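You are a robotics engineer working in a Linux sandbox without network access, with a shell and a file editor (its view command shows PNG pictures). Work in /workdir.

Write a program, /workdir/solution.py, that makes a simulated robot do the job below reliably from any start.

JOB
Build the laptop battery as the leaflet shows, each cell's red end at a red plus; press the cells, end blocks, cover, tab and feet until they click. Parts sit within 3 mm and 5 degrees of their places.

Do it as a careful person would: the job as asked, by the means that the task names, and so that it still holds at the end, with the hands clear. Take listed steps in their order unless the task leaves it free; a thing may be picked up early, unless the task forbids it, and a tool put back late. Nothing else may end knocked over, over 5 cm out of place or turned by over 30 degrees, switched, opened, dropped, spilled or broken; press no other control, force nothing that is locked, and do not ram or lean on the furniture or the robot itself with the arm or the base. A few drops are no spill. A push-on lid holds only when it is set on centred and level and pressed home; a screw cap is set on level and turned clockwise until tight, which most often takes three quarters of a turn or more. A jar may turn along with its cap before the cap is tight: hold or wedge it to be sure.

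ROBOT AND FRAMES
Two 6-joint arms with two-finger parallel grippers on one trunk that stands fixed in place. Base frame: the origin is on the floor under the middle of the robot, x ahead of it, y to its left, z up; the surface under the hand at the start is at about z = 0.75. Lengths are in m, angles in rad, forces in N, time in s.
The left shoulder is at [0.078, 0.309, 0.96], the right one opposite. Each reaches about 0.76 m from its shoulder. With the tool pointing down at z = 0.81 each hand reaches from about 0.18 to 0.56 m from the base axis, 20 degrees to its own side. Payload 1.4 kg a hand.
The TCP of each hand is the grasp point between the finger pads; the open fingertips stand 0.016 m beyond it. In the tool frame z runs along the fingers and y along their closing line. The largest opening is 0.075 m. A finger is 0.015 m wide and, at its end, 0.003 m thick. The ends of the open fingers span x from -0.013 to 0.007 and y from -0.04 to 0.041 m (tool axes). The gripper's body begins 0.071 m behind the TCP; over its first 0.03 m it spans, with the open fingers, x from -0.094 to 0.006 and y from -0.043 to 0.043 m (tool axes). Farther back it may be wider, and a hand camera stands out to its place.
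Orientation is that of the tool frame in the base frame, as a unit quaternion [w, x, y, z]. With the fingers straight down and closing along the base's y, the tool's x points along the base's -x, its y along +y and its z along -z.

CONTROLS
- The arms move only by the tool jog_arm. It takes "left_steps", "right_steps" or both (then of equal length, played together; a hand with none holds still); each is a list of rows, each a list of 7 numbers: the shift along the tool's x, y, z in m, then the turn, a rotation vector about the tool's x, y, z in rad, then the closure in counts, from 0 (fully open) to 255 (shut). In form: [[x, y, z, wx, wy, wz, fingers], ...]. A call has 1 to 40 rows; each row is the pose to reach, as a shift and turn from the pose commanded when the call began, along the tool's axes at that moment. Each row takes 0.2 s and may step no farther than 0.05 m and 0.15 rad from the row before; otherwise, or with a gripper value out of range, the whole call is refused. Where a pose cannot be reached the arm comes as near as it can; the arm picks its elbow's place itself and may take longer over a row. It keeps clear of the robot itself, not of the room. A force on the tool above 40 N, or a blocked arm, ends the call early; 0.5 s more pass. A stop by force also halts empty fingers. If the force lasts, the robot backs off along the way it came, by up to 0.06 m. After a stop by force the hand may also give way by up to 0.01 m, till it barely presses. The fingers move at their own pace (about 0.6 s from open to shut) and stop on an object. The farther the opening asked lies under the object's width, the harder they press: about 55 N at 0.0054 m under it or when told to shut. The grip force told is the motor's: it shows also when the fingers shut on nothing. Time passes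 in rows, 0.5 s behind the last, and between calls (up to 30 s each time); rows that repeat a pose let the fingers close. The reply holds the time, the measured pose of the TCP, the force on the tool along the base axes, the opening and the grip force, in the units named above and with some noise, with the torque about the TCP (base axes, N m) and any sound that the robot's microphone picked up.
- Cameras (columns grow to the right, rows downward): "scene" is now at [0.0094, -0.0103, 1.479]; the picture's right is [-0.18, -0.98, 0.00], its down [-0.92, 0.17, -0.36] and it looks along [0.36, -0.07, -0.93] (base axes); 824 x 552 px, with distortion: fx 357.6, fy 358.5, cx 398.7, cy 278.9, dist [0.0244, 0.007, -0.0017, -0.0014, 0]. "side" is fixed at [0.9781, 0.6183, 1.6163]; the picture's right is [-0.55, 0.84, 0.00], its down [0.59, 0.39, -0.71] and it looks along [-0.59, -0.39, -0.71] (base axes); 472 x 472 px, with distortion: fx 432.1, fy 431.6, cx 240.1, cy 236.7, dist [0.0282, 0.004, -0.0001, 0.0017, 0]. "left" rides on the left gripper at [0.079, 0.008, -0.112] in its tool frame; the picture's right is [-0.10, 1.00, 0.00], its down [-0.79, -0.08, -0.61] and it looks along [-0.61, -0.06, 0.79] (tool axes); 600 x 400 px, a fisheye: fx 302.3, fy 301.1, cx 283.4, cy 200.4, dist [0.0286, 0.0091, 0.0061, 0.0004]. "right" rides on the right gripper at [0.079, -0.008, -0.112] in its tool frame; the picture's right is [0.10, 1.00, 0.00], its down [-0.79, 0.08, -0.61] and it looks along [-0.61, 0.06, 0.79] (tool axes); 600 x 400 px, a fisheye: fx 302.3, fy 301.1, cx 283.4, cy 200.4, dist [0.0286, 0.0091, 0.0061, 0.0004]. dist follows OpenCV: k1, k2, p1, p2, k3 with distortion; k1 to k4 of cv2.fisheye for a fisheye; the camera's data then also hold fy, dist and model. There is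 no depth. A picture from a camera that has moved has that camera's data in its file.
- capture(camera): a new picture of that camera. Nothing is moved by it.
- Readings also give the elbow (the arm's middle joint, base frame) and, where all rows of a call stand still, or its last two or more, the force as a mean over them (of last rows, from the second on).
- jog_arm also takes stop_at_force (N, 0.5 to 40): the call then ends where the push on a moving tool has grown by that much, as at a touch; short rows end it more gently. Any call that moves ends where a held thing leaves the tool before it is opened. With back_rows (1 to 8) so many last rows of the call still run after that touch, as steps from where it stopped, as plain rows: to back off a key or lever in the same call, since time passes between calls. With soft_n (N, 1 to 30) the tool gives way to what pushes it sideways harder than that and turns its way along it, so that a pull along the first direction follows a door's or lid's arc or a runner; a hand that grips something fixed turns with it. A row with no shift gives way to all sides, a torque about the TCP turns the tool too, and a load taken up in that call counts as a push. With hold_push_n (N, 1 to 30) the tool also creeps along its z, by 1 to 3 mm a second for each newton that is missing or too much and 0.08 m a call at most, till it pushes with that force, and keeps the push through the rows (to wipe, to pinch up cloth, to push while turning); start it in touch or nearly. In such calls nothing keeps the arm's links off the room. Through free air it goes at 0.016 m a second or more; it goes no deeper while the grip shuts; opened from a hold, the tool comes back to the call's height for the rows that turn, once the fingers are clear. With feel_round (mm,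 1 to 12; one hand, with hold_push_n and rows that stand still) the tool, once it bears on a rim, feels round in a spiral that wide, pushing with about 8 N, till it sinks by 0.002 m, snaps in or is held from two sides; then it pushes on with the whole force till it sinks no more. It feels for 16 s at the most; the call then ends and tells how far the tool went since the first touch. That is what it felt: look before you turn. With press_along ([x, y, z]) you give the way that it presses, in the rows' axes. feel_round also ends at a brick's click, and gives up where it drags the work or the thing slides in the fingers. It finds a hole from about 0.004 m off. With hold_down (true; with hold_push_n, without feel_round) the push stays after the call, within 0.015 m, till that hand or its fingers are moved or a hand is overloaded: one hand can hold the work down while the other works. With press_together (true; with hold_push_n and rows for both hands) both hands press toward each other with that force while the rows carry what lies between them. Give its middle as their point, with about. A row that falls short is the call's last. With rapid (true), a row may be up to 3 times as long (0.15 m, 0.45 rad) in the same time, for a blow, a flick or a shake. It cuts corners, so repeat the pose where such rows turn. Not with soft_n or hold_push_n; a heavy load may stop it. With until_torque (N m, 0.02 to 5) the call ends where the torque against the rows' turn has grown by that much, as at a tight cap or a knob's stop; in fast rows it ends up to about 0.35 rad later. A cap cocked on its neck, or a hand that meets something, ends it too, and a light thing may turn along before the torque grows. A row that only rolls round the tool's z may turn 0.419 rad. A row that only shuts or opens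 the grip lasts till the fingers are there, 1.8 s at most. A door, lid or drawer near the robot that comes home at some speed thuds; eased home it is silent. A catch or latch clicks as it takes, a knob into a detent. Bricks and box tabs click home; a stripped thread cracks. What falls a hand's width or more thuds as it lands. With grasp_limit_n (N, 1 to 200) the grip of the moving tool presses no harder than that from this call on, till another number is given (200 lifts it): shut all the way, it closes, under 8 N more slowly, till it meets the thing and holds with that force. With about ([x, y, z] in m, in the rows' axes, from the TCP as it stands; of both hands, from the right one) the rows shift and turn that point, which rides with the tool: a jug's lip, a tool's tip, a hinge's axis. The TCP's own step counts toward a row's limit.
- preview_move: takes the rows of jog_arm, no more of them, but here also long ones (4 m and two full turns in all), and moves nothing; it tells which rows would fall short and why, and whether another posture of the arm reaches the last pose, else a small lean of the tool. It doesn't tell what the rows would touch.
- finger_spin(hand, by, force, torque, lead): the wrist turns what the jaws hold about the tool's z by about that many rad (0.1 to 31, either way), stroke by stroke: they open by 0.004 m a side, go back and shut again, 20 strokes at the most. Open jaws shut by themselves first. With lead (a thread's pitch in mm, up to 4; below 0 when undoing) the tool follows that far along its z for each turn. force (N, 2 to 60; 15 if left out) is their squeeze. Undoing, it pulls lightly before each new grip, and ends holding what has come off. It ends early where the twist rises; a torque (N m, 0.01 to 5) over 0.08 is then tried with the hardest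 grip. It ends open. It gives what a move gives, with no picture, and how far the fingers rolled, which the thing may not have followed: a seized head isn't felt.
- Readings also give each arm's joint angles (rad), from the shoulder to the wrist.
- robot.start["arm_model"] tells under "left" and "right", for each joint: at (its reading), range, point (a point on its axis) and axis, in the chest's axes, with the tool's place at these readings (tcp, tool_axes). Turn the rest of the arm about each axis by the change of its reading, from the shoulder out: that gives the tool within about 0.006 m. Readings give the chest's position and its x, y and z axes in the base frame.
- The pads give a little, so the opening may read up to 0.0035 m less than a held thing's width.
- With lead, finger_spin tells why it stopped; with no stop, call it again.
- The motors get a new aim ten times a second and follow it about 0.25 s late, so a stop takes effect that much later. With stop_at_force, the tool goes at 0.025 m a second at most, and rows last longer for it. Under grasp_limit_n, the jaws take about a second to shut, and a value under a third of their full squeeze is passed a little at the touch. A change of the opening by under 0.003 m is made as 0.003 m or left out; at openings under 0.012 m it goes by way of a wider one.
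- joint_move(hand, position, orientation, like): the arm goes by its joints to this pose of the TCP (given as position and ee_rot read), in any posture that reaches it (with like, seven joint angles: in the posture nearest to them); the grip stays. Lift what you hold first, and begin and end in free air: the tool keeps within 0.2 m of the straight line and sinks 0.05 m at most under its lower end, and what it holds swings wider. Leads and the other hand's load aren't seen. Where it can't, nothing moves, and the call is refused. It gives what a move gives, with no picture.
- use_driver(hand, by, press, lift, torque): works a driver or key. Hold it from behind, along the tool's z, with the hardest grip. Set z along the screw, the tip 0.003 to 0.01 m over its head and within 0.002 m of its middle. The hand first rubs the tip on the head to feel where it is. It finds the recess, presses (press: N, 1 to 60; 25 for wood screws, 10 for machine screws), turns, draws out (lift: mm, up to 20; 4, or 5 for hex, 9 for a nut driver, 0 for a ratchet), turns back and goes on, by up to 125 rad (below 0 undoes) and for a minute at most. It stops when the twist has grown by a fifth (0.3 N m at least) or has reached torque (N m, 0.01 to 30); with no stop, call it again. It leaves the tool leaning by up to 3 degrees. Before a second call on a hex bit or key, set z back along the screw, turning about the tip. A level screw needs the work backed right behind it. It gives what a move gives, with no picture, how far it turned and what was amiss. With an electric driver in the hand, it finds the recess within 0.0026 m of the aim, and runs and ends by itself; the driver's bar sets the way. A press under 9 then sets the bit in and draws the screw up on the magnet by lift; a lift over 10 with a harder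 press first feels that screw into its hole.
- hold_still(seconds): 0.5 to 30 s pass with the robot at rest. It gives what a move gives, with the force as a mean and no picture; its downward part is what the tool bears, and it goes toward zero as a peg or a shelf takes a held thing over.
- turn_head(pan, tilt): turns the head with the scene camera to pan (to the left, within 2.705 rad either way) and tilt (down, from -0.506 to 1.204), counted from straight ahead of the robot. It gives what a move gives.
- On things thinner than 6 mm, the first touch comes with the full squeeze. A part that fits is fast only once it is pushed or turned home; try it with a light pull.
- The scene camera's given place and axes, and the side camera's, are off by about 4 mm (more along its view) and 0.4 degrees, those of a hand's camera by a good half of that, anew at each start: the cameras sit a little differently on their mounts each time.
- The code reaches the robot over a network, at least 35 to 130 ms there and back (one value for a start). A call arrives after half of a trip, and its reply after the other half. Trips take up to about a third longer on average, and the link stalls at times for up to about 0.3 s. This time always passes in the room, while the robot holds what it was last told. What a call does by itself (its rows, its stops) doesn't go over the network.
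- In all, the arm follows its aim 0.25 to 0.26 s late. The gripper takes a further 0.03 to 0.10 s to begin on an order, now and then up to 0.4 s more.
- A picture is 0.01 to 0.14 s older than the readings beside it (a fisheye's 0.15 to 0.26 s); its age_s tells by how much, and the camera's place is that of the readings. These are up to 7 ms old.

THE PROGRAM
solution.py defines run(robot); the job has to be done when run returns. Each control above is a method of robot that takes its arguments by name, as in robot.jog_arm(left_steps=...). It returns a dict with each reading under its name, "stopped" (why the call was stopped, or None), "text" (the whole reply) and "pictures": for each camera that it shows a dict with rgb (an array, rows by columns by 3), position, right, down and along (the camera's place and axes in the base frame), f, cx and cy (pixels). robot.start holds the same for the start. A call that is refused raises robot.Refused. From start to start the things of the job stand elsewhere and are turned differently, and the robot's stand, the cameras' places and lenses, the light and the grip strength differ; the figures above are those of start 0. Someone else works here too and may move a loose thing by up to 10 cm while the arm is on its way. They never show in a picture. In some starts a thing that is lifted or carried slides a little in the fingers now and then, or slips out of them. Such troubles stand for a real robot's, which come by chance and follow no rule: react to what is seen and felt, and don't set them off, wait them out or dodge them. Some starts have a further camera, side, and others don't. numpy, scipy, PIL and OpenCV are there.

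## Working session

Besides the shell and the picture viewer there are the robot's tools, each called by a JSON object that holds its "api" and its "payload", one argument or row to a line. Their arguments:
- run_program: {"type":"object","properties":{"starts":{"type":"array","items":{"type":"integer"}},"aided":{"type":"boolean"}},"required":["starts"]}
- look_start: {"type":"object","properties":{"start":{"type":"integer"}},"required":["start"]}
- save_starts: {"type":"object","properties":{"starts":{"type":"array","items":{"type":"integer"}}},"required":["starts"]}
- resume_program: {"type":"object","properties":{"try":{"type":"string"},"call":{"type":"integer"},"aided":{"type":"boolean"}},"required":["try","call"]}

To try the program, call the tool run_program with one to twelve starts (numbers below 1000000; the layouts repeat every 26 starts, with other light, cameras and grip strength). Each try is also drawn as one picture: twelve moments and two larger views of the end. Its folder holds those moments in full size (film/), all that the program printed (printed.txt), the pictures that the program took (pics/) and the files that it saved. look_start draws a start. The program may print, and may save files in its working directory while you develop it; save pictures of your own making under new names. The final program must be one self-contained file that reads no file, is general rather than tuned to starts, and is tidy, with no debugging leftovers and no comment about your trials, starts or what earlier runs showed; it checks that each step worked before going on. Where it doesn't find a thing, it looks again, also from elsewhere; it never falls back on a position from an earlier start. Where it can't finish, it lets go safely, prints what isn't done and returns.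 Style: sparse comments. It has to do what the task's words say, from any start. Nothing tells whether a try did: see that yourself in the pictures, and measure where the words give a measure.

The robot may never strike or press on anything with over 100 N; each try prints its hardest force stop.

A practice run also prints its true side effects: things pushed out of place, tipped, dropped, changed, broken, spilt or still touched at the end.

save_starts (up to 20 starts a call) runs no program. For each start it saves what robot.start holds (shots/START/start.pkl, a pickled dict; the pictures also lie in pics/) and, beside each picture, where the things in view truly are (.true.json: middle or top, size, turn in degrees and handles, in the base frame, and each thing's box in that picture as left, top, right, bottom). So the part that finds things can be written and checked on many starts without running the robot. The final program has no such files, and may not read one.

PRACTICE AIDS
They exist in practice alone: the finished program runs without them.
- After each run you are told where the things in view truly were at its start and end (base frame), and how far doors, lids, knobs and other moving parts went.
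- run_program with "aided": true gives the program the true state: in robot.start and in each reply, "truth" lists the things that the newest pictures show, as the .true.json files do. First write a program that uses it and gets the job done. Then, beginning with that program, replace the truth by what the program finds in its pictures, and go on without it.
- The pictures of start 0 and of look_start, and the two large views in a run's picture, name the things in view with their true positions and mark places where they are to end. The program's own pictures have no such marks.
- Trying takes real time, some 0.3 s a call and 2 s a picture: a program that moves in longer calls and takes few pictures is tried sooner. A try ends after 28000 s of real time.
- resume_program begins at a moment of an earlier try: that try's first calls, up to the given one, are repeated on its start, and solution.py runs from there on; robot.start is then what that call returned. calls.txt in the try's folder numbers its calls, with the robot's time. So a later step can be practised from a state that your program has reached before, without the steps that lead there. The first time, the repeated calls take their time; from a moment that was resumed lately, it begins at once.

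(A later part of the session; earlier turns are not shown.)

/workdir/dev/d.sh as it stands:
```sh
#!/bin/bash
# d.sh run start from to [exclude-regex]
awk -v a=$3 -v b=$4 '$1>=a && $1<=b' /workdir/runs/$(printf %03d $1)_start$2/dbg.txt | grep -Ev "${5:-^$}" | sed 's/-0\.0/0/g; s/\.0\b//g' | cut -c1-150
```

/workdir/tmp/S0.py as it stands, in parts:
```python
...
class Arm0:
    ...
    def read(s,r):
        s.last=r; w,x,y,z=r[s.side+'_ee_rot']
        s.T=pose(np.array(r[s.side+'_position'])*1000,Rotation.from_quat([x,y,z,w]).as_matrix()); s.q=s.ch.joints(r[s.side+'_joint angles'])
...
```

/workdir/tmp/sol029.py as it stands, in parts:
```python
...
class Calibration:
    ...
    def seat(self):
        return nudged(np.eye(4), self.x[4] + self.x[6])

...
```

```bash
cd /workdir && dev/d.sh 29 25 255 360 "found|head"
```

```text
255 ===== board 
257 look r 0.67/203 0.48/580 [0 -0.1 0.2 0 0 0] 
257 measure board 0.15 False [92.1 89 -5.5 90 0 -176.4] TRUE [100.5 83.6 -1] y-178 t0
259 look r 0.66/189 0.49/560 [0.3 -0.1 -0.6 0 -0.1 -0.2] 
259 measure board 0.84 True [99.7 84.4 -1 0 0 3.2] TRUE [100.5 83.6 -1] y-178 t0
259 refine board 0.52/611 True [99.6 84.4 -1 1.4 0 2.7] TRUE [100.5 83.6 -1] y-178 t0
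259 plan right 1.45 True take [82.3 81.7 18.1 -172.5 4 3.2] leave [-47.3 -0.6 34.1 180 4 0] 
262 look r 0.50/194 0.59/644 [0.5 0.8 0.3 0.1 0 0.1] 
262 refine board 0.60/323 True [99.4 84.2 -1 1.4 -0.2 2.7] TRUE [100.5 83.6 -1] y-178 t0
263 landed [-0.7 -1 0.2 0 0 0.1] 
264 width 8.00 9.00 
265 look r 0.56/228 0.60/733 [-0.5 -0.4 0.2 0 0.1 -0.1] 
265 hold 0.47/295 [-0.1 -0.1 -0.1 0 -0.2 0.1] 8.00 
267 TROUBLE the right arm stopped short: stopped in row 2 (right hand): the held thing left the tool; the commanded pose is now the measured one 
271 look r 0.76/300 0.52/717 [0.6 0.4 -0.1 0 -0.1 -0.1] 
271 shell 0.74/241 0.52/1078 [-0.9 -0.7 -0.3 0.2 -0.2 -0.2] 
277 look r 0.76/173 0.48/592 [-0.2 -0.1 0.2 0 0 0] 
277 measure board 0.80 True [91.2 75 -5.5 90 0 -179.3] TRUE [92.2 74.7 -6] y-180 t90
277 refine board 0.64/278 True [91.7 73.6 -5.6 89.8 0.2 -179.7] TRUE [92.2 74.7 -6] y-180 t90
279 look r 0.65/185 0.58/597 [0.2 -0.7 -0.8 -0.2 0 0.1] 
279 measure board 0.78 True [91.2 74.6 -5.5 90 0 -179.3] TRUE [92.2 74.7 -6] y-180 t90
279 refine board 0.65/305 True [91.8 73.8 -5.5 89.9 0.2 -179.6] TRUE [92.2 74.7 -6] y-180 t90
279 plan right 44.82 False take [96.2 77.2 11.8 167 23.3 -4.8] leave [180 -14.5 22.2 180 24 -90] 
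282 look r 0.69/270 0.63/495 [1 0.6 0.3 0 -0.1 0] 
282 refine board 0.51/519 True [92 73.7 -5.6 90.2 0.2 -179.5] TRUE [92.2 74.7 -6] y-180 t90
283 landed [2 0.2 3.7 -0.2 -0.1 -0.8] 
285 landed [2 0.7 3.6 -0.1 0.1 -0.2] 
287 landed [1.7 0.4 3.5 -0.4 0 -0.4] 
289 landed [1.9 1.9 3.7 -0.2 0 0.1] 
290 TROUBLE something is in the way of the right hand 
293 look r 0.76/433 0.57/729 [0 -0.9 -0.6 -0.1 -0.1 -0.1] 
293 shell 0.72/387 0.55/1092 [0.6 -0.7 0.2 -0.1 -0.3 -0.1] 
295 look r 0.73/488 0.65/481 [-0.7 0 0.3 0 0.1 -0.1] 
295 shell 0.69/549 0.66/645 [-0.7 -0.3 -0.6 0.1 -0.1 0] 
297 look r 0.82/220 0.48/593 [-0.5 0.9 0.5 0.1 0.1 0] 
297 measure board 0.74 True [91.4 74.9 -5.5 90 0 -179.6] TRUE [92.2 74.7 -6] y-180 t90
297 refine board 0.65/281 True [91.9 73.7 -5.6 89.8 0.2 -179.6] TRUE [92.2 74.7 -6] y-180 t90
299 look r 0.66/183 0.60/588 [0.3 -0.6 -0.6 -0.1 0 0] 
299 measure board 0.80 True [91.4 74.2 -5.5 90 0 -180] TRUE [92.2 74.7 -6] y-180 t90
299 refine board 0.66/307 True [91.8 73.8 -5.5 89.9 0.1 -179.5] TRUE [92.2 74.7 -6] y-180 t90
299 plan right 44.76 False take [77.5 77 11.9 167.3 19.4 -3.8] leave [180 4.2 22.2 -180 20 -90] 
302 look r 0.70/249 0.59/602 [0.6 0.4 0.6 0 0 0] 
302 refine board 0.46/565 True [92.1 73.7 -5.5 90.3 0.2 -179.5] TRUE [92.2 74.7 -6] y-180 t90
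303 landed [0.8 1.3 3.7 -0.2 0 -0.6] 
305 landed [1.4 0.5 3.6 -0.2 0 0] 
307 landed [2.1 0 3.6 -0.3 -0.3 -0.2] 
309 landed [2.2 -0.9 3.5 -0.5 -0.3 -0.2] 
310 TROUBLE something is in the way of the right hand 
313 look r 0.80/269 0.52/743 [0 -0.4 -0.8 -0.1 0 0.1] 
313 shell 0.74/235 0.51/1069 [-0.9 -0.7 -0.3 0.2 -0.2 -0.2] 
319 look r 0.80/215 0.48/616 [-0.5 0 0.4 0 0.1 0] 
319 measure board 0.78 True [93.8 73.8 1.3 97.3 -0.5 0] TRUE [92.2 74.7 -6] y-180 t90
319 refine board 0.62/313 True [91.9 73.7 -4.8 -86.4 -1.1 0.2] TRUE [92.2 74.7 -6] y-180 t90
321 look r 0.65/184 0.59/592 [-0.1 -0.2 -0.5 -0.1 0 -0.1] 
321 measure board 0.83 True [91.1 74.4 -1.2 82.8 0.2 -179.8] TRUE [92.2 74.7 -6] y-180 t90
321 refine board 0.59/247 True [92.2 74.2 -4.4 84.2 0.9 -179.7] TRUE [92.2 74.7 -6] y-180 t90
321 plan right 42.51 False take [95.2 77.5 11.6 166 18.6 -4.5] leave [180 -13.2 20.8 -180 20 -90] 
324 look r 0.71/245 0.63/507 [0.6 0.4 0.5 0 0 0] 
324 refine board 0.41/619 True [93.2 74.5 -4.5 84.6 0.9 -179.1] TRUE [92.2 74.7 -6] y-180 t90
325 landed [0.6 1.4 3.6 0.2 0.1 -0.2] 
327 landed [0.6 0.7 3.5 0 0.3 -0.7] 
329 landed [1.6 -0.2 3.2 -0.3 -0.1 -0.3] 
331 landed [2.1 1.5 3.3 -0.1 -0.3 -0.5] 
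332 TROUBLE something is in the way of the right hand 
335 look r 0.79/286 0.50/719 [0.4 -0.3 -0.6 0 -0.1 0] 
335 shell 0.73/226 0.51/1077 [-0.9 -0.6 -0.4 0.2 -0.1 -0.2] 
341 look r 0.82/205 0.47/627 [-0.6 0.4 0.4 0.1 0.1 -0.1] 
341 measure board 0.79 True [90 73.9 3 76.8 0.2 -179.6] TRUE [92.2 74.7 -6] y-180 t90
341 refine board 0.56/277 True [92.3 73.8 -3.2 78.4 2.4 179.7] TRUE [92.2 74.7 -6] y-180 t90
343 look r 0.64/155 0.59/595 [-0.1 -0.4 -0.6 -0.1 0 0.1] 
343 measure board 0.79 True [91.9 74.4 -0.2 82.7 0 -179.3] TRUE [92.2 74.7 -6] y-180 t90
343 refine board 0.64/317 True [92.5 74.2 -4.1 82.9 1.2 -179.7] TRUE [92.2 74.7 -6] y-180 t90
343 plan right 48.51 False take [128.9 75.6 14.7 175.1 2.8 -0.1] leave [180 -46.8 22.7 180 4 -90] 
346 look r 0.74/210 0.62/355 [-0.2 0.2 0.6 0 0 0] 
346 refine board 0.51/484 True [93.4 74.3 -4.2 83.3 1.1 -179.5] TRUE [92.2 74.7 -6] y-180 t90
347 landed [1.4 -2.6 1.5 -0.2 -0.1 -0.3] 
349 landed [2 -1.9 1.2 -0.2 -0.2 -0.2] 
351 landed [1.4 -2.2 1.4 -0.1 -0.2 -0.1] 
352 width 0.50 18.00 
354 TROUBLE the grasp of the board failed 
357 look r 0.75/414 0.57/754 [0.2 0.4 -0.3 0.1 -0.1 0] 
357 shell 0.72/388 0.56/1110 [0.5 -0.5 0.1 -0.2 -0.4 0] 
359 look r 0.74/481 0.65/490 [-0.4 0.3 0.8 0.1 0.1 0] 
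359 shell 0.71/552 0.64/673 [-0.7 -0.1 -0.6 0 -0.1 0] 
```

```bash
cd /workdir && dev/d.sh 29 25 360 460 "head|look|found (cover|tab)" | head -70; dev/d.sh 29 25 0 460 | grep "found cutout"
```

```text
361 measure board 0.73 True [89.3 73 4 81.8 1.4 179.8] TRUE [92.6 72.7 -6] y-180 t90
361 refine board 0.48/341 True [92.1 72.9 -2.3 87 2.9 -179.9] TRUE [92.6 72.7 -6] y-180 t90
363 measure board 0.69 True [90.2 73.6 1.9 81.9 -0.2 -179.8] TRUE [92.6 72.7 -6] y-180 t90
363 refine board 0.58/282 True [92.2 74 -3.5 81.9 1.6 -179.6] TRUE [92.6 72.7 -6] y-180 t90
363 plan right 42.17 False take [111.1 76.8 13.7 169.1 6.3 -1.2] leave [180 -29.4 21.5 -180 8 -90] 
366 refine board 0.49/589 True [93.2 74.3 -3.5 82.3 1.4 -179.6] TRUE [92.6 72.7 -6] y-180 t90
367 landed [0 2.4 1.6 0.3 -0.2 -0.3] 
369 landed [-0.5 2.9 1.5 0.5 0.3 0.2] 
371 landed [-0.3 2.5 1.3 0.4 0.1 -0.3] 
372 width 0.00 18.00 
374 TROUBLE the grasp of the board failed 
377 shell 0.75/234 0.51/1072 [-0.9 -0.6 -0.3 0.2 -0.2 -0.2] 
380 found foot [312.6 -128 5.5 0 0 -93.8] TRUE [311.6 -130.2 5] y89 t0
380 found foot [-12.7 -166.7 -4.5 0 0 136.5] TRUE [-13.8 -167.7 -5] y136 t0
380 found cutout [167.8 -144.1 9 0 0 12.5] TRUE [167.6 -145.5 9] y12 t0
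383 measure board 0.74 True [89.5 73.7 1.6 83 -0.3 -179.6] TRUE [92.6 72.7 -6] y-180 t90
383 refine board 0.49/339 True [91.7 73.5 -3.2 84.4 2.4 -179.7] TRUE [92.6 72.7 -6] y-180 t90
385 measure board 0.69 True [91.1 74 0.7 83.5 0.2 -179.9] TRUE [92.6 72.7 -6] y-180 t90
385 refine board 0.59/231 True [92 73.6 -3.9 83.8 1.3 179.8] TRUE [92.6 72.7 -6] y-180 t90
385 plan right 47.87 False take [110.5 75 14.6 174.2 2.7 -0.6] leave [180 -28.8 22.7 180 4 -90] 
388 refine board 0.50/533 True [92.7 73.8 -4.1 83.7 1.2 -179.8] TRUE [92.6 72.7 -6] y-180 t90
389 landed [0 -0.2 1.8 -0.2 0 -0.2] 
391 landed [-0.1 1.4 1.7 0.1 -0.1 0.5] 
393 landed [-0.5 -0.8 1.5 0 -0.4 0.6] 
394 width 0.00 18.00 
396 TROUBLE the grasp of the board failed 
399 shell 0.72/224 0.50/1074 [-0.9 -0.5 -0.4 0.2 -0.2 -0.2] 
402 found foot [-12.7 -166.7 -4.5 0 0 135.6] TRUE [-13.8 -167.7 -5] y136 t0
402 found foot [312.6 -128 5.5 0 0 -93.2] TRUE [311.6 -130.2 5] y89 t0
402 found cutout [168.3 -143.8 9 0 0 -169.6] TRUE [167.6 -145.5 9] y12 t0
405 measure board 0.74 True [89.7 73.2 0.7 85.2 -0.1 179.6] TRUE [91.6 72.5 -6] y-180 t90
405 refine board 0.47/338 True [91.6 73.5 -3 85.4 2.7 -179.7] TRUE [91.6 72.5 -6] y-180 t90
407 measure board 0.66 True [90.4 73.2 0.9 87.1 0.1 179.9] TRUE [91.6 72.5 -6] y-180 t90
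407 refine board 0.59/300 True [91.8 73.1 -4 87.8 1.2 180] TRUE [91.6 72.5 -6] y-180 t90
407 plan right 47.41 False take [93.9 76 14.4 170.1 10.6 -2.1] leave [180 -12.4 23.1 -180 12 -90] 
410 refine board 0.51/597 True [92.4 73.7 -4.3 87.5 1 -179.8] TRUE [91.6 72.5 -6] y-180 t90
411 landed [1.3 0.7 1.1 -0.2 0.1 -0.2] 
412 width 0.00 18.00 
414 TROUBLE the grasp of the board failed 
417 shell 0.71/370 0.54/1097 [0.5 -0.4 0.1 -0.2 -0.4 0] 
419 shell 0.70/571 0.66/654 [-0.7 -0.1 -0.6 0.1 -0.1 0] 
421 measure board 0.70 True [93.8 73.4 0.9 96.6 0 0.1] TRUE [91.6 72.5 -6] y-180 t90
421 refine board 0.47/311 True [91.5 73.4 -3.4 -84.5 -2 0.4] TRUE [91.6 72.5 -6] y-180 t90
423 measure board 0.67 True [90.7 73.3 1.6 82.5 -0.1 179.5] TRUE [91.6 72.5 -6] y-180 t90
423 refine board 0.58/278 True [91.7 73.9 -3.6 83.2 1.5 -179.6] TRUE [91.6 72.5 -6] y-180 t90
423 plan right 42.46 False take [110.7 77.1 13.5 167.7 6.3 -1.3] leave [180 -29.4 21.5 -180 8 -90] 
426 refine board 0.50/588 True [92.8 74.2 -3.6 83.6 1.3 -179.6] TRUE [91.6 72.5 -6] y-180 t90
427 landed [-0.5 1.7 1.5 0.3 0.3 -0.3] 
429 landed [-0.3 1.5 1.6 0.5 0.2 0.1] 
430 width 0.00 18.00 
432 TROUBLE the grasp of the board failed 
435 RELOCATE 0.14/1005 0.58/981 0.28/313 0.82/295 [2.4 10.7 -0.4 0.1 0 2] 
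435 shell 0.77/245 0.47/998 [-0.6 -0.6 -0.1 0.2 -0.2 -0.1] 
438 found foot [313.9 -124.7 5.5 0 0 91.2] TRUE [305 -152 5] y87 t0
441 RELOCATE 0.45/789 0.57/787 0.69/210 0.82/206 [-4.8 4 2.5 0.7 -0.4 0] 
441 measure board 0.74 True [89.9 73.1 0.7 89.4 0.1 179.8] TRUE [92 56.2 -6] y177 t90
441 refine board 0.55/380 True [91.2 73.5 -4 92.3 1 179.8] TRUE [92 56.2 -6] y177 t90
443 measure board 0.73 True [90.2 73.6 0.4 87.8 0.1 -179.6] TRUE [92 56.2 -6] y177 t90
443 refine board 0.57/360 True [91.5 73.8 -4.1 88.9 0.8 -180] TRUE [92 56.2 -6] y177 t90
443 plan right 38.66 False take [109.9 76.5 11.6 169.1 3.1 -0.7] leave [180 -28.6 20.2 180 4 -90] 
446 refine board 0.55/585 True [92.1 73.8 -4.2 88.5 0.8 -179.7] TRUE [92 56.2 -6] y177 t90
447 landed [0.2 3.4 3.4 0.4 0.1 -0.5] 
449 landed [0.6 2.8 3.5 0.6 0.2 0.2] 
451 landed [-0.2 2.8 3.5 0.4 0.3 0] 
453 landed [1.1 1 3.1 0.1 0 -0.4] 
454 TROUBLE something is in the way of the right hand 
4 found cutout [168.3 -144.5 9 0 0 -168.6] 
147 found cutout [168.4 -144.5 9 0 0 -168] TRUE [167.4 -144.5 9] y12 t0
274 found cutout [168.3 -144.8 9 0 0 -169.8] TRUE [168.4 -144.3 9] y12 t0
316 found cutout [168.3 -144.7 9 0 0 -169.6] TRUE [168.4 -144.3 9] y12 t0
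338 found cutout [167.8 -144.4 9 0 0 10.2] TRUE [167.4 -144.5 9] y12 t0
380 found cutout [167.8 -144.1 9 0 0 12.5] TRUE [167.6 -145.5 9] y12 t0
402 found cutout [168.3 -143.8 9 0 0 -169.6] TRUE [167.6 -145.5 9] y12 t0
```

```bash
cd /workdir && grep -n "TROUBLE\|=====\|RELOC" runs/029_start50/dbg.txt | cut -c1-120 | tail -16;  grep -n "TROUBLE\|=====\|RELOC" runs/029_start42/dbg.txt | cut -c1-120 | tail -22
```

```text
283:280 ===== cell 6 
309:310 ===== board 
342:338 ===== cutout 
366:361 ===== cover 
391:385 ===== left foot 
418:417 ===== right foot 
448:449 TROUBLE the right foot is not seated 
504:556 TROUBLE no foot is to be seen 
576:704 TROUBLE no foot is to be seen 
624:797 TROUBLE no foot is to be seen 
669:889 TROUBLE no foot is to be seen 
714:985 TROUBLE no foot is to be seen 
759:1077 TROUBLE no foot is to be seen 
807:1170 TROUBLE no foot is to be seen 
852:1266 TROUBLE no foot is to be seen 
900:1360 TROUBLE no foot is to be seen 
142:137 ===== cell 3 
167:163 ===== cell 4 
176:175 TROUBLE the grasp of the cell failed 
199:192 TROUBLE the grasp of the cell failed 
231:232 ===== cell 5 
256:260 ===== cell 6 
295:304 ===== board 
318:324 ===== cutout 
344:347 ===== cover 
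369:371 ===== left foot 
390:395 ===== right foot 
455:483 ===== tab 
466:496 TROUBLE something is in the way of the right hand 
473:505 TROUBLE a place is out of reach 
481:511 TROUBLE a place is out of reach 
488:519 TROUBLE a place is out of reach 
495:527 TROUBLE a place is out of reach 
503:533 TROUBLE a place is out of reach 
510:541 TROUBLE a place is out of reach 
517:549 TROUBLE a place is out of reach 
525:555 TROUBLE a place is out of reach 
532:563 TROUBLE a place is out of reach 
```

```bash
cd /workdir && dev/d.sh 29 50 417 530 "head|look|found (cover|tab)"; echo; dev/d.sh 29 42 483 512 "head"
```

```text
417 ===== right foot 
420 found foot [400.2 117 -4.5 0 0 -39.5] TRUE [367.1 132.6 -5] y-144 t0
423 measure foot 0.48 True [366.5 124.8 -2 33.9 -90 0] TRUE [367.1 132.6 -5] y-144 t0
423 refine foot 0.35/121 True [366 125.7 -1.8 96.7 -88.2 117.1] TRUE [367.1 132.6 -5] y-144 t0
425 measure foot 0.41 True [364.9 126.5 -2 33.4 -90 0] TRUE [367.1 132.6 -5] y-144 t0
425 refine foot 0.35/120 True [364.4 127.2 -1.9 124.3 -88.6 90.1] TRUE [367.1 132.6 -5] y-144 t0
427 measure foot 0.38 True [366.7 132.9 -4.5 0 0 -142.9] TRUE [367.1 132.6 -5] y-144 t0
427 refine foot 0.42/107 True [366.7 133.4 -4.5 0 -0.3 -143.7] TRUE [367.1 132.6 -5] y-144 t0
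427 plan right 0.61 True take [362.9 130.7 10.1 -180 31.7 -143.6] leave [86.9 0.3 45.6 -180 32 -0.1] 
430 refine foot 0.43/85 True [365.4 132.1 -4.7 -0.1 -0.7 -144] TRUE [367.1 132.6 -5] y-144 t0
431 landed [-1.5 1.8 -0.4 0 0.1 0] 
433 landed [-2.8 1.4 -2 0.1 -0.1 0.4] 
435 landed [-0.6 0 1.3 0.1 0.1 0.1] 
436 width 25.10 26.00 
437 hold 0.49/35 [0.8 0.1 0.2 0 0.2 0] 25.10 
443 read [-0.6 2.1 1.3 0.3 -0.1 0.1] 
444 eased in [1 1] [-1.2 1.7 1.7 0.3 0 0.2] [] [81 1.7 32.8 0.3 0 0] TRUE [78.8 2.6 33] y0 t1
449 shell 0.77/357 0.74/614 [0.2 0 0.4 -0.2 -0.1 -0.3] 
449 refine foot 0.73/84 True [80.2 0 33.1 15.8 -8.4 -7.7] TRUE [78.8 2.6 33] y0 t0
449 in seat [-2.2 0.1 3.5 15.1 -9.4 -6.3] 
449 TROUBLE the right foot is not seated 
451 shell 0.77/349 0.74/645 [0.1 0 0.4 -0.2 -0.1 -0.3] 
451 refine foot 0.73/85 True [80.2 -0.2 33.1 16 -8.4 -7.2] TRUE [78.8 2.6 33] y0 t0
451 in seat [-2.2 0 3.4 15.4 -9.4 -5.7] 
453 measure foot 1.57 True [73.7 11.8 15.2 32.3 18.1 4.6] TRUE [78.8 2.6 33] y0 t0
469 found foot [-296 -34 8 129.6 -90 0] TRUE [-81.3 0.4 30] y-1 t0
474 measure foot -1.52 False [-296.2 -76.8 5.5 0 0 -149.1] TRUE [-81.3 0.4 30] y-1 t0
491 found foot [-301.8 -35.2 8 119.7 -90 0] TRUE [-81.3 0.4 30] y-1 t0
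496 measure foot 0.00 False [-303.9 -80.5 8 6.2 -90 0] TRUE [-81.3 0.4 30] y-1 t0
524 found foot [206.2 -68 8 -117.4 -90 0] TRUE [78.8 2.6 33] y0 t0
529 measure foot -1.40 False [217.3 -112.7 8 117.8 -90 0] TRUE [78.8 2.6 33] y0 t0

483 ===== tab 
485 look r 0.61/324 0.66/18 [-0.3 -0.2 0 0 0 0] 
485 measure tab 1.14 True [370.7 -149.3 -5 0 0 -155.4] TRUE [370.4 -147.3 -5] y25 t0
485 refine tab 0.66/92 True [370.9 -149.3 -5.1 -0.1 0.1 -155.7] TRUE [370.4 -147.3 -5] y25 t0
485 plan right 10.81 False take [366.7 -140 9.2 -179.9 -35.9 -65.8] leave [275.1 -106.2 19.3 -180 -36 -120] 
488 look r 0.73/44 0.00/0 [-0.3 0.9 -0.2 0.1 0 0] 
488 refine tab 0.32/82 True [371.1 -149 -5.1 -0.2 0.1 -155.5] TRUE [370.4 -147.3 -5] y25 t0
489 landed [-0.2 -1.5 6.8 -0.6 0 0.2] 
491 landed [0.3 1.1 6.4 -0.6 0.3 0.7] 
493 landed [0 0.3 6.6 -0.4 -0.1 0.1] 
495 landed [0.1 -0.7 7 -0.7 -0.2 0] 
496 TROUBLE something is in the way of the right hand 
499 look r 0.84/276 0.68/330 [0 -0.5 -0.1 0 0 0] 
499 shell 0.82/234 0.67/457 [-0.7 0.1 -0.1 0.1 -0.2 -0.2] 
505 look r 0.63/319 0.56/15 [-0.5 -0.3 0 0 0.1 0] 
505 measure tab 1.13 True [370.7 -149.3 -5 0 0 -155.7] TRUE [370.4 -147.3 -5] y25 t0
505 refine tab 0.69/95 True [370.7 -149.3 -5.1 0 0.1 -155.4] TRUE [370.4 -147.3 -5] y25 t0
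505 TROUBLE a place is out of reach 
507 look r 0.76/400 0.65/346 [0.2 0.6 0.2 0.1 -0.1 0] 
507 shell 0.78/306 0.64/491 [0.8 0.1 0.4 -0.4 -0.3 -0.2] 
509 look r 0.74/445 0.72/237 [-0.1 0.2 0.1 0.1 0 0] 
509 shell 0.71/495 0.70/341 [-0.2 0.2 0.2 0.1 0 -0.1] 
511 look r 0.62/328 0.66/23 [0.2 -0.4 -0.1 -0.1 -0.1 0] 
511 measure tab 1.13 True [370.9 -149.3 -5 0 0 -155.4] TRUE [370.4 -147.3 -5] y25 t0
511 refine tab 0.69/94 True [370.8 -149.3 -5.1 0 0.1 -155.3] TRUE [370.4 -147.3 -5] y25 t0
511 TROUBLE a place is out of reach 
```

```bash
cd /workdir && cat dev/cu.py | head -30; python3 dev/cu.py 29.50 80 0 30 40 444 449 453; sed -n 1,223p src/55_find.py
```

```text
# usage: cu.py run x y z r n1 n2 ... [/ run x y z r n...]   close-ups (r=0: whole pictures)
exec(open('/workdir/dev/common.py').read())
ims=[]
for g in ' '.join(sys.argv[1:]).split('/'):
    a=g.split(); V=runviews(a[0]); c=np.array(list(map(float,a[1:4]))); r=float(a[4])
    for n in a[5:]:
        if r: ims.append(closeup(V[int(n)],c,r,330,tag=f'{a[0]} {n}'))
        else:
            im=cv2.resize(V[int(n)].rgb[...,::-1].clip(0,255).astype(np.uint8),(600,400)); cv2.putText(im,f'{a[0]} {n}',(2,14),0,.5,(0,255,255)); ims.append(im)
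sheet(ims,cols=min(len(ims),4 if r else 2))
# ---------------------------------------------------------------- finding the parts

GLARE, EDGE_WORTH = 50.0, 4.0


def find_mat(view):
    """The work frame in the base frame, roughly, from the mat's blue rectangle."""
    grid = np.stack([*np.meshgrid(np.arange(-750, 750, 5), np.arange(-450, 450, 5)), np.zeros((180, 300))], -1)
    found = []
    for yaw in np.arange(-135, -44, 2) * DEG:
        frame = pose((500, 0, MAT_HEIGHT), EZ * yaw)
        rgb, seen = view.sample(view.project(apply(frame, grid)))
        blue = np.clip((rgb[..., 2] - rgb[..., 0]) / (rgb.mean(2) + 40), 0, 0.25) * seen
        inner, outer = (cv2.boxFilter(blue, -1, size, normalize=False) for size in ((129, 43), (141, 55)))
        score = 2 * inner - outer
        found.append((score.max(), frame @ pose(grid.reshape(-1, 3)[score.argmax()] - EY * np.mean(MAT_Y))))
    return max(found, key=lambda item: item[0])[1]


def mismatch(tones, expected, light_slack, fading=0.0):
    """How unlike the expected tones are; gloss and blur may fade a colour by the given share."""
    miss, hue = (tones - expected) * np.float32([1 / light_slack, 10, 18]), expected * np.float32([0, 10, 18]) * fading
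    strength = np.sum(hue ** 2, -1)
    colour_miss = np.sum(miss[..., 1:] ** 2, -1) - np.sum(miss * hue, -1) ** 2 / (1 + 1.07 * strength)
    return np.log1p((miss[..., 0] ** 2 + colour_miss / (1 + 0.07 * strength)) / 2)


def creases(rgb):
    """The structure tensor (xx, xy, yy), scaled to about one on the crest of each clear edge."""
    gx, gy = (cv2.Sobel(rgb, -1, *order, scale=1 / 8) for order in ((1, 0), (0, 1)))
    tensor = np.stack([np.mean(product, 2) for product in (gx * gx, 2 * gx * gy, gy * gy)], -1)
    crest = cv2.dilate(tensor[..., 0] + tensor[..., 2], np.ones((5, 5), np.uint8))
    return tensor / (crest + (0.5 + 0.02 * rgb.mean(2)) ** 2)[..., None]


def on_bench(points):
    """Whether a part can lie there: on the table and not among the laptops or under the leaflet."""
    flat = points.reshape(-1, 3) * (1, 1, 0)
    free = np.min([solid.distance(flat) for solid in CLUTTER], 0) > 3
    return (free & (flat[:, 0] < TABLE_RIGHT) & (flat[:, 1] > TABLE_FRONT) & (flat[:, 1] < 185)).reshape(points.shape[:-1])


def resting(size, R, xy, tipped):
    """Poses of a box, turned by R and put down at xy: on the mat, on the table, or tipped over the mat's edge."""
    half = np.abs(R) @ size / 2
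    beyond = xy @ OUTWARD[:, :2].T - MAT_EDGES
    out, beyond = OUTWARD[beyond.argmax(1)], beyond.max(1)
    reach = np.sum(np.abs(out) * half, 1)
    angle = np.arcsin(-TABLE / np.maximum(beyond + reach, -TABLE))
    stable = (beyond + half[:, 2] * np.tan(angle) > -1) & (half[:, 2] * np.tan(angle) < reach + 1) & (beyond < reach)
    corners = (np.array([*itertools.product(MAT_X, MAT_Y)]) - xy[:, None]) @ R[:, :2]
    apart = np.any(np.maximum(corners.min(1), -corners.max(1)) > size / 2 - 2, 1)
    tipped = stable & ~apart & (tipped | ((beyond > 1) & (beyond < reach - 2)))
    tip = Rotation.from_rotvec(np.cross(EZ, out) * (angle * tipped)[:, None])
    arm = beyond[:, None] * out + half * EZ
    T = np.tile(np.eye(4), (len(R), 1, 1))
    T[:, :3, :3] = tip.as_matrix() @ R
    T[:, :3, 3] = np.c_[xy, TABLE * (~tipped & (beyond > 1))] - beyond[:, None] * out + tip.apply(arm)
    return T


class Chart:
    """A picture laid out on the mat's plane, with how unlike the bare bench each millimetre of it looks."""
    GRID = np.stack([*np.meshgrid(np.arange(-440, 450), np.arange(-215, 215)), np.zeros((430, 890))], -1)
    ORIGIN = GRID[0, 0, :2]
    ON_MAT = np.all(GRID @ OUTWARD.T < MAT_EDGES, -1)
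    BEHIND = GRID[:, 0, 1] > MAT_Y[1] - 2

    def __init__(self, view):
        self.view, self.eye, self.close = view, view.eye.copy(), view.eye[2] < 400
        rgb, self.seen = view.sample(view.project(self.GRID))
        sample = rgb[self.seen & self.ON_MAT & (rgb[..., 2] > 1.2 * rgb[..., 0])]
        if len(sample) > 300:
            rgb *= MAT / np.median(sample, 0)
        self.tones, self.creases = tone(rgb), creases(rgb)
        self.strange = np.minimum(*(mismatch(self.tones, tone(np.float32(colour)), 0.6) for colour in (MAT, WOOD)))
        self.even_light(self.seen & (self.strange < 0.6))
        rows = self.tones[self.BEHIND]
        usual = ndimage.median_filter(rows[:, ::5], size=(1, 21, 1)).repeat(5, 1)
        usual = np.clip(usual, np.float32([0, -0.6, -0.03]), np.float32([9, 0.55, 0.16]))
        self.strange[self.BEHIND] = np.minimum(self.strange[self.BEHIND], mismatch(rows, usual, 0.25))
        self.strange, self.clear = np.minimum(self.strange, 2.3), self.seen

    def even_light(self, bare):
        excess = (self.tones[..., 0] - tone(np.float32(MAT))[0]) * bare
        self.tones[..., 0] -= cv2.blur(excess, (121, 121)) / (cv2.blur(np.float32(bare), (121, 121)) + 0.02)

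    def pixels(self, points):
        sight = points - self.eye
        return self.eye[:2] - self.ORIGIN + sight[..., :2] * (self.eye[2] / np.maximum(-sight[..., 2:], 1))

    def leave_out(self, solids):
        clear = np.uint8(self.seen)
        for solid in solids:
            cv2.fillConvexPoly(clear, cv2.convexHull(np.int32(self.pixels(solid.corners).round())), 0)
        self.clear = cv2.erode(clear, np.ones((5, 5), np.uint8), borderValue=0) > 0

    def spots(self, kind):
        """The places with the most of the kind's colour."""
        looks = tone(np.float32([0.8 * kind.colour, 0.9 * kind.colour + GLARE]))
        unlike = np.minimum(*(mismatch(self.tones[::2, ::2], look, 0.3, 0.3) for look in looks))
        gain = np.clip(self.strange[::2, ::2] - unlike, -0.1, 2) * self.clear[::2, ::2]
        gain = cv2.GaussianBlur(gain, (0, 0), np.sqrt(kind.size[0] * kind.size[1]) / 8)
        peaks = (gain > 0.05) & (gain == ndimage.maximum_filter(gain, 13))
        places = self.GRID[::2, ::2][peaks][np.argsort(-gain[peaks])]
        places += (self.eye - places) * 5 / self.eye[2]
        return list(places[on_bench(places)])

    def cells(self, points):
        """The index into the chart of where the points show."""
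        return tuple(np.int32(np.clip(self.pixels(points).round(), 0, np.array(self.seen.shape[::-1]) - 1)).T[::-1])

    def marking(self, kind, T):
        """How clearly the kind's marks show where the pose puts them, from 0 to 1, and the area that tells."""
        points, normals = apply(T, kind.points), kind.normals @ T[:3, :3].T
        area = np.maximum(normals @ unit(self.eye - T[:3, 3]) - 0.2, 0) * kind.areas * self.seen[self.cells(points)]
        plain, marked = (area > 0) & ~kind.marked, (area > 0) & kind.marked
        if not marked.any() or not plain.any():
            return 0.0, 0.0
        bare = tone(kind.colour * shade(normals))
        odd = self.tones[self.cells(points)] - bare
        alike = plain & (np.max(normals @ normals[marked].T, 1) > 0.9)
        odd, expected = (odd - np.median(odd[alike if alike.any() else plain], 0))[marked], (tone(kind.colours * shade(normals)) - bare)[marked]
        return np.average(np.sum(odd * expected, 1) / np.sum(expected ** 2, 1), weights=area[marked]), area[marked].sum()

    def colour_evidence(self, kind, poses, visible=True):
        """For each pose, how much of the area that the part would cover looks like it, and that area."""
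        R, shifts = poses[:, :3, :3].transpose(0, 2, 1), poses[:, None, :3, 3]
        normals, sight = kind.normals @ R, unit(self.eye - shifts)
        area = np.sum(normals * sight, -1) * kind.areas * visible
        glare = GLARE * np.sum(normals * unit(sight - self.view.T[:3, 2]), -1, keepdims=True) ** 16
        trial, point = np.nonzero(area > 0)
        at = self.cells((kind.points @ R + shifts)[trial, point])
        expected = tone(np.float32(0.95 * kind.colours[point] * shade(normals[trial, point]) + glare[trial, point]))
        gain = np.clip(self.strange[at] - mismatch(self.tones[at], expected, 0.2, 0.3), -2, 2.5) / 2
        area = area[trial, point] * self.clear[at]
        return np.bincount(trial, gain * area, len(poses)), np.bincount(trial, area, len(poses))

    def evidence(self, kind, poses, visible=True):
        score, area = self.colour_evidence(kind, poses, visible)
        return score + (self.edge_evidence(kind.hull, poses) if self.close and kind is not CELL else 0), area

    def shows(self, kind, T, visible=True):
        (colour,), (area,) = self.colour_evidence(kind, T[None], visible)
        area = max(area, np.sum(kind.areas * visible) / 20 + kind.areas.sum() / 20)
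        return colour > 0.1 * area and self.evidence(kind, T[None], visible)[0][0] > 0.3 * area

    def edge_evidence(self, hull, poses):
        R, shifts = poses[:, :3, :3], poses[:, None, :3, 3]
        facing = ((self.eye - shifts) @ R)[:, 0] @ hull.normals.T + hull.offsets
        trial, edge = np.nonzero(facing[:, hull.edges[:, 2:]].max(2) > 0.08 * norm(self.eye - shifts))
        ends = self.pixels(hull.corners @ R.transpose(0, 2, 1) + shifts)[trial[:, None], hull.edges[edge, :2]]
        along = ends[:, 1] - ends[:, 0]
        pixels = np.float32(ends[:, :1] + np.linspace(0.07, 0.93, 8)[:, None] * along[:, None])
        x, y = unit(along).T
        response = np.sum(cv2.remap(self.creases, pixels, None, cv2.INTER_LINEAR) * np.c_[y * y, -x * y, x * x][:, None], 2)
        clear = cv2.remap(np.uint8(self.clear), pixels, None, cv2.INTER_NEAREST)
        return np.bincount(trial, EDGE_WORTH * norm(along) * np.mean((response - 0.25) * clear, 1), len(poses))


def search_resting(kind, charts, place, face, tipped):
    """The best pose at rest near the place with that axis upright, by annealing."""
    rng, count = np.random.default_rng(0), 300
    lying = pose(turn=np.cross(np.eye(3)[face], EZ) * np.pi / 2)[:3, :3]
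    scale = np.array([kind.size.max() / 6 + 2] * 2 + [0.6])
    state = np.c_[place[:2] + scale[:2] * rng.standard_normal((count, 2)), rng.uniform(0, 2 * np.pi, count)]
    for heat in np.geomspace(0.6, 0.02, 12):
        poses = resting(kind.size, Rotation.from_rotvec(state[:, 2:] * EZ).as_matrix() @ lying, state[:, :2], tipped)
        score, area = np.mean([chart.evidence(kind, poses) for chart in charts], 0)
        order = np.argsort(-score - 1e5 * on_bench(poses[:, :3, 3]))
        fresh = state[order[rng.integers(16, size=110)]] + heat * scale * rng.standard_normal((110, 3))
        fresh[:25, 2] += np.pi
        state = np.r_[state[order[:10]], fresh]
    return Fit(poses[order[0]], None, score[order[0]], area[order[0]] + 1)


def search_propped(kind, charts, start):
    """The best pose near the start for a part that lies on other things."""
    rng, poses = np.random.default_rng(0), start[None]
    for heat in np.geomspace(1, 0.03, 18):
        steps = heat * rng.standard_normal((120, 6)) * (7, 7, 7, 0.35, 0.35, 0.35)
        poses = np.array([*poses, *(nudged(poses[rng.integers(len(poses))], step) for step in steps)])
        score, area = np.mean([chart.evidence(kind, poses) for chart in charts], 0)
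        lowest = poses[:, 2, 3] - np.abs(poses[:, 2, :3]) @ kind.size / 2
        order = np.argsort(area * np.maximum(np.abs(lowest - 10) - 14, 0) / 20 - score)[:12]
        poses = poses[order]
    return Fit(poses[0], None, score[order[0]], area[order[0]] + 1)


def ways_to_lie(kind, charts, place):
    faces = [2] if kind in (CELL, COVER) else [2, np.argmin(kind.size[:2])]
    at_edge = abs(np.max(place @ OUTWARD.T - MAT_EDGES)) < kind.size.max() / 2
    return [search_resting(kind, charts, place, face, tipped) for face in faces for tipped in {False, at_edge}]


def locate(kind, charts, place):
    return max(ways_to_lie(kind, charts, place), key=lambda fit: fit.score)


def right_way_up(part, T):
    """The pose or its flip: whichever the marks bear out, else the one whose top faces as presumed."""
    def marking(T):
        strength, area = np.array([chart.marking(part.kind, T) for chart in part.charts] + [(0.15 + 0.01 * T[:3, 2] @ part.top, 1.0)]).T
        return np.average(strength, weights=area)
    return max((T, T @ turned(EX, np.pi)), key=marking)


def find_parts(chart, wanted, known, doubted):
    """(kind, pose) of as many of the wanted kinds as show; of two claims on a place the stronger wins."""
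    wanted, found = list(wanted), []
    for least in (0.5,) if chart.close else (0.45, 0.3, 0.15, 0.02):
        chart.leave_out(known + [kind.hull.moved(T) for kind, T in found])
        claims = [(kind, locate(kind, [chart], place)) for kind in dict.fromkeys(wanted)
                  if not (kind is FOOT and GAUGE in wanted and least > 0.2)
                  for place in [p for p in chart.spots(kind) if not doubted(kind, p)][:wanted.count(kind) + 1 + (least < 0.2)]]
        for kind, fit in sorted(claims, key=lambda claim: -claim[1].score):
            taken = clearance(apply(fit.T, 0.6 * kind.points), [other.hull.moved(T) for other, T in found]) < 0
            if kind in wanted and not taken and fit.score > least * max(fit.count, kind.areas.sum() / 5):
                wanted.remove(kind)
                found.append((kind, fit.T))
    return found
```

View /workdir/tmp/o1.png

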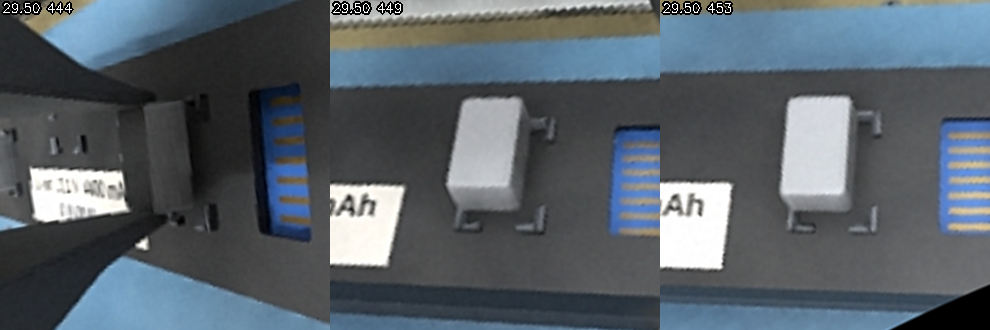

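```bash
cd /workdir && cat > tmp/f1.py <<'EOF'
import re,glob,sys
num=lambda s:[float(x) for x in re.findall(r'-?\d+\.?\d*',s)]
for f in sorted(sum([glob.glob(f'runs/{r}_start*/dbg.txt') for r in sys.argv[1:]],[])):
    L=open(f).read().split('\n'); seat=''
    for i,l in enumerate(L):
        if '=====' in l: seat=l.split('=====')[1].strip()
        if ' plan ' in l: lv=num(l.split('leave')[1])
        if ' eased in' in l and ('foot' in seat or 'tab' in seat):
            g=re.findall(r'\[([^\]]*)\]',l); sg=num(g[0]); m=num(g[1]); b=num(g[-2]); t=num(g[-1]); out=''
            for k in L[i+1:]:
                if '=====' in k or ' eased in' in k: out+=' AGAIN'*(' eased' in k); break
                if ' press ' in k: out+=' p'+k.split()[2]+('!' if 'heard' in k else '')
                if 'TROUBLE' in k: out+=' TROUBLE'; break
            print(f[5:-8].replace('_start','.'),l.split()[0],seat[:5],sg,'lean',lv[4],'yaw',lv[5],'miss',m[:3],'err',[round(t[j]-b[j],1) for j in range(3)],'click'*('heard' in l),out)
EOF
python3 tmp/f1.py 028 029 | sed 's/\.0\b//g; s/,//g'
```

```text
028.15 483 left  [1 1] lean 8 yaw -90 miss [0 -1.1 0.1] err [0.7 0.8 0]   p14 p20!
028.15 511 right [1 1] lean 36 yaw -90 miss [0.3 2.5 0.9] err [-0.4 0.6 0]   AGAIN
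028.15 518 right [-1 1] lean 36 yaw -90 miss [0.6 -0.8 0.3] err [0.4 1.4 -0.3]   p14!
028.15 553 tab [1 1] lean 44 yaw -90.1 miss [-0.1 0.4 0] err [-0.3 0 0.4]   p14!
028.16 486 left  [1 1] lean 12 yaw -0.1 miss [0.6 0.3 -0.9] err [-0.6 -1.2 0.9]   p14!
028.16 576 right [1 1] lean 0 yaw -90 miss [0.2 0 -0.3] err [-0.5 -0.1 0.2]   p14!
028.21 565 left  [1 1] lean 32 yaw -90 miss [-1.2 3 0.8] err [0.4 -0.9 0.3]   AGAIN
028.21 571 left  [-1 1] lean 32 yaw -90 miss [-0.2 -0.5 -0] err [0.4 -0.5 0.1]   p14!
028.21 597 right [1 1] lean 20 yaw -90 miss [-0.2 -0.3 -0.2] err [-1.1 0.6 0.1]   p14!
028.21 623 tab [1 1] lean 28 yaw -90 miss [0.1 0.1 0.6] err [-0.4 -0.4 0.9]   p14!
028.22 421 left  [1 1] lean 32 yaw -89.8 miss [-0.9 1.3 -0.7] err [0.9 -0.8 0.8]   p14 p20!
028.22 450 right [1 1] lean 12 yaw -89.8 miss [-0 -1.2 -0] err [0.1 -0.1 0.1]   p14!
028.22 478 tab [1 1] lean 24 yaw -90.1 miss [0.2 1.2 -1.2] err [0 -1.8 1.7]   p14 p20!
028.30 566 left  [1 1] lean 16 yaw -90 miss [0.2 -0.6 0.2] err [1.2 0.8 -0.1]   p14!
028.30 774 right [1 1] lean 36 yaw -90 miss [0.1 0.2 -0.4] err [-0.3 -1.4 0.3]   p14!
028.30 800 tab [1 1] lean 44 yaw -90 miss [0.2 1.4 -0.2] err [-0.2 -1.4 0.6]   p14!
028.44 429 left  [1 1] lean 28 yaw -90 miss [-0.6 -0.6 0.4] err [-0.4 0.6 -0.2]   p14!
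028.44 459 right [1 1] lean 28 yaw -90 miss [0.3 0.5 -0] err [-0.2 0.3 0.1]   p14!
028.44 487 tab [1 1] lean 40 yaw -89.8 miss [0.1 0.2 0.1] err [-1.1 -0.1 0.4]   p14!
028.5 412 left  [1 1] lean 20 yaw -90 miss [0.1 0.7 -0.6] err [-0.4 0.1 0.8]   p14!
028.5 440 right [1 1] lean -0 yaw -0.2 miss [0.6 0.4 -0.4] err [-0.5 -0.3 0.5]   p14!
028.5 464 tab [1 1] lean 8 yaw -0.2 miss [-0.7 -0.2 -0.2] err [0 0.6 0.8]   p14!
029.32 468 left  [1 1] lean 44 yaw -90.1 miss [-0 2.9 0.5] err [-0.1 0.5 0.6]   AGAIN
029.32 474 left  [-1 1] lean 44 yaw -90.1 miss [0.7 -0.2 -0.3] err [-0.1 -0.1 0.4]   p14 p20!
029.32 507 right [1 1] lean 32 yaw -90.1 miss [1.1 2.2 0.8] err [-0.7 1.1 0.2]   AGAIN
029.32 513 right [-1 1] lean 32 yaw -90.1 miss [0.5 1.6 1] err [-1.1 1.7 0.1]   TROUBLE
029.32 556 right [1 1] lean 32 yaw -90 miss [0.3 1.7 -2.2] err [-1.3 -2.8 2.2]   p14!
029.32 582 tab [1 1] lean 39.9 yaw -90.1 miss [0.2 0.1 0.2] err [-1 0.9 0.4]   p14!
029.33 348 left  [1 1] lean 12 yaw 0 miss [0.7 -0 -0.8] err [-0.3 -0.5 1]   p14 p20!
029.33 373 right [1 1] lean 40 yaw 0.1 miss [0.6 -0 0] err [-1.5 1 0]   p14!
029.33 397 tab [1 1] lean -0 yaw -0.1 miss [-0.1 -0.1 -0.1] err [0 0 0.7]   p14!
029.35 412 left  [1 1] lean 44 yaw 0 miss [2.8 -0.3 0.5] err [-2.1 1.1 -0.4]   AGAIN
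029.35 418 left  [-1 -1] lean 44 yaw 0 miss [2.1 0.6 0.1] err [-1.5 0.7 -0.1]   AGAIN
029.35 424 left  [-1 1] lean 44 yaw 0 miss [3 -0.1 0.3] err [-2.4 0.3 -0.3]   TROUBLE
029.35 456 left  [1 1] lean 36 yaw -90 miss [-0.3 2.4 0.5] err [1.3 1.1 0.4]   AGAIN
029.35 462 left  [-1 1] lean 36 yaw -90 miss [-0.2 2.4 0.8] err [1.1 1.4 0.1]   AGAIN
029.35 468 left  [-1 1] lean 36 yaw -90 miss [0.9 1.4 0.7] err [0.8 1 0.2]   p14 p20 p26 p31 p36 TROUBLE
029.35 576 left  [1 1] lean 35.9 yaw -90.1 miss [-0.1 1.5 -1] err [0 0.1 -0.1]   p14 p20 p26 p31 p36 TROUBLE
029.35 612 left  [1 1] lean 35.9 yaw -90 miss [-3.9 -3.3 -8.8] err [-0.1 -3.2 10.7]   AGAIN
029.35 618 left  [-1 1] lean 35.9 yaw -90 miss [5.8 -5.9 -8.4] err [0.2 -2.8 11.2]   AGAIN
029.35 625 left  [-1 1] lean 35.9 yaw -90 miss [4.4 -5.5 -6.9] err [-0.4 -2.1 11.8]   AGAIN
029.35 632 left  [1 1] lean 35.9 yaw -90 miss [-8.1 -7.7 -8.8] err [0 -2.9 10.7]   TROUBLE
029.35 689 left  [1 1] lean 35.9 yaw -90 miss [0.4 0.5 -0.3] err [-0.4 1 0.1]   p14!
029.35 715 right [1 1] lean 19.9 yaw -90 miss [-0.3 0.1 -1.1] err [-0.2 -1.3 -0.1]   p14 p20 p26 p31 p36 TROUBLE
029.35 785 right [1 1] lean 15.9 yaw -90.1 miss [-0 -0.5 -0.1] err [-0.8 -1.3 -0.1]   p14 p20!
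029.35 812 tab [1 1] lean 23.9 yaw -90.2 miss [-0.1 0.5 -0.4] err [-0.5 -0.8 0.7]   p14!
029.36 357 left  [1 1] lean 36 yaw -90 miss [-0.4 0.1 -0] err [1 1.1 0.1]   p14!
029.36 387 right [1 1] lean 44 yaw -90.2 miss [0 0.4 -0.5] err [-0.6 0.6 0.4]   p14!
029.36 413 tab [1 1] lean 32 yaw -0.1 miss [0.4 0.2 0.3] err [0.1 0.1 0.2]   p14!
029.39 381 left  [1 1] lean 24 yaw 0 miss [0.6 0.2 -0] err [-1 0 0.1]   p14!
029.39 411 right [1 1] lean -0 yaw 0.1 miss [0.4 -0.1 0.1] err [-1.8 0.3 -0.1]   p14!
029.39 435 tab [1 1] lean 12 yaw -89.9 miss [-0.2 0.1 -0.4] err [-0.4 -0.1 0.9]   p14 p20!
029.42 386 left  [1 1] lean 12 yaw -0.1 miss [0.2 0.1 0.1] err [-0.9 0.4 0]   p14!
029.42 467 right [1 1] lean -0 yaw -90.1 miss [1.3 2.8 1] err [-1.2 1.1 0]   AGAIN
029.42 473 right [-1 -1] lean -0 yaw -90.1 miss [-0.2 -0.4 -0.2] err [-0.4 1.2 0.2]   p14 p20!
029.43 374 left  [1 1] lean 36 yaw -89.8 miss [-0.1 0.7 -0.4] err [-0.3 -0.2 0.5]   p14 p20!
029.43 407 right [1 1] lean 12 yaw -89.9 miss [0.9 2.5 1.1] err [-0.1 -0.3 0.1]   AGAIN
029.43 413 right [-1 -1] lean 12 yaw -89.9 miss [-0.2 0.3 -0.2] err [-0.2 -0.3 0.4]   p14!
029.43 437 tab [1 1] lean 24 yaw -90 miss [0.1 0.2 -0.1] err [0.2 -1.1 0.7]   p14!
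029.50 408 left  [1 1] lean 44 yaw -90 miss [-0.3 0.8 -0.6] err [0.5 0.8 0.6]   p14!
029.50 444 right [1 1] lean 32 yaw -0.1 miss [-1.2 1.7 1.7] err [-2.2 0.9 0.2]   TROUBLE
029.56 479 left  [1 1] lean 20 yaw -90 miss [-0.3 -0.9 -0.2] err [0.7 1.4 0.3]   p14!
029.56 548 right [1 1] lean 36 yaw -90 miss [2.3 2.1 1.6] err [0.1 1.2 0.5]   AGAIN
029.56 554 right [-1 1] lean 36 yaw -90 miss [-4 0.7 1.7] err [-0.1 1.2 0.3]   AGAIN
029.56 560 right [-1 1] lean 36 yaw -90 miss [-0.4 2.6 1.7] err [0.7 1 0.2]   AGAIN
029.56 567 right [1 1] lean 36 yaw -90 miss [-0.6 1 1.3] err [0.5 1.1 -0.4]   p14 p20 p26 p31 TROUBLE
029.56 605 tab [1 1] lean 43.9 yaw -90 miss [0.3 0.7 0] err [-0.8 -1.2 0.4]   p14!
029.63 369 left  [1 1] lean 36 yaw -179.9 miss [0 -0.1 -0.2] err [0 -0.3 0.3]   p14!
029.63 397 right [1 1] lean 28 yaw -89.9 miss [0.2 0.5 -0.3] err [-0.7 -0.5 0.4]   p14 p20!
029.63 422 tab [1 1] lean 40 yaw -89.9 miss [0.1 1.1 -0] err [0.1 -1.6 0.5]   p14 p20!
029.71 601 left  [1 1] lean 44 yaw -90 miss [-0.3 1.1 0.9] err [0.2 0 -0.9]   p14!
029.71 651 right [1 1] lean 24 yaw -90.1 miss [0.5 0.2 -0.3] err [-0.3 0.7 0.2]   p14!
029.71 677 tab [1 1] lean 36 yaw -90.2 miss [-0.1 0.3 0.2] err [-0.5 0 0.2]   p14!
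```

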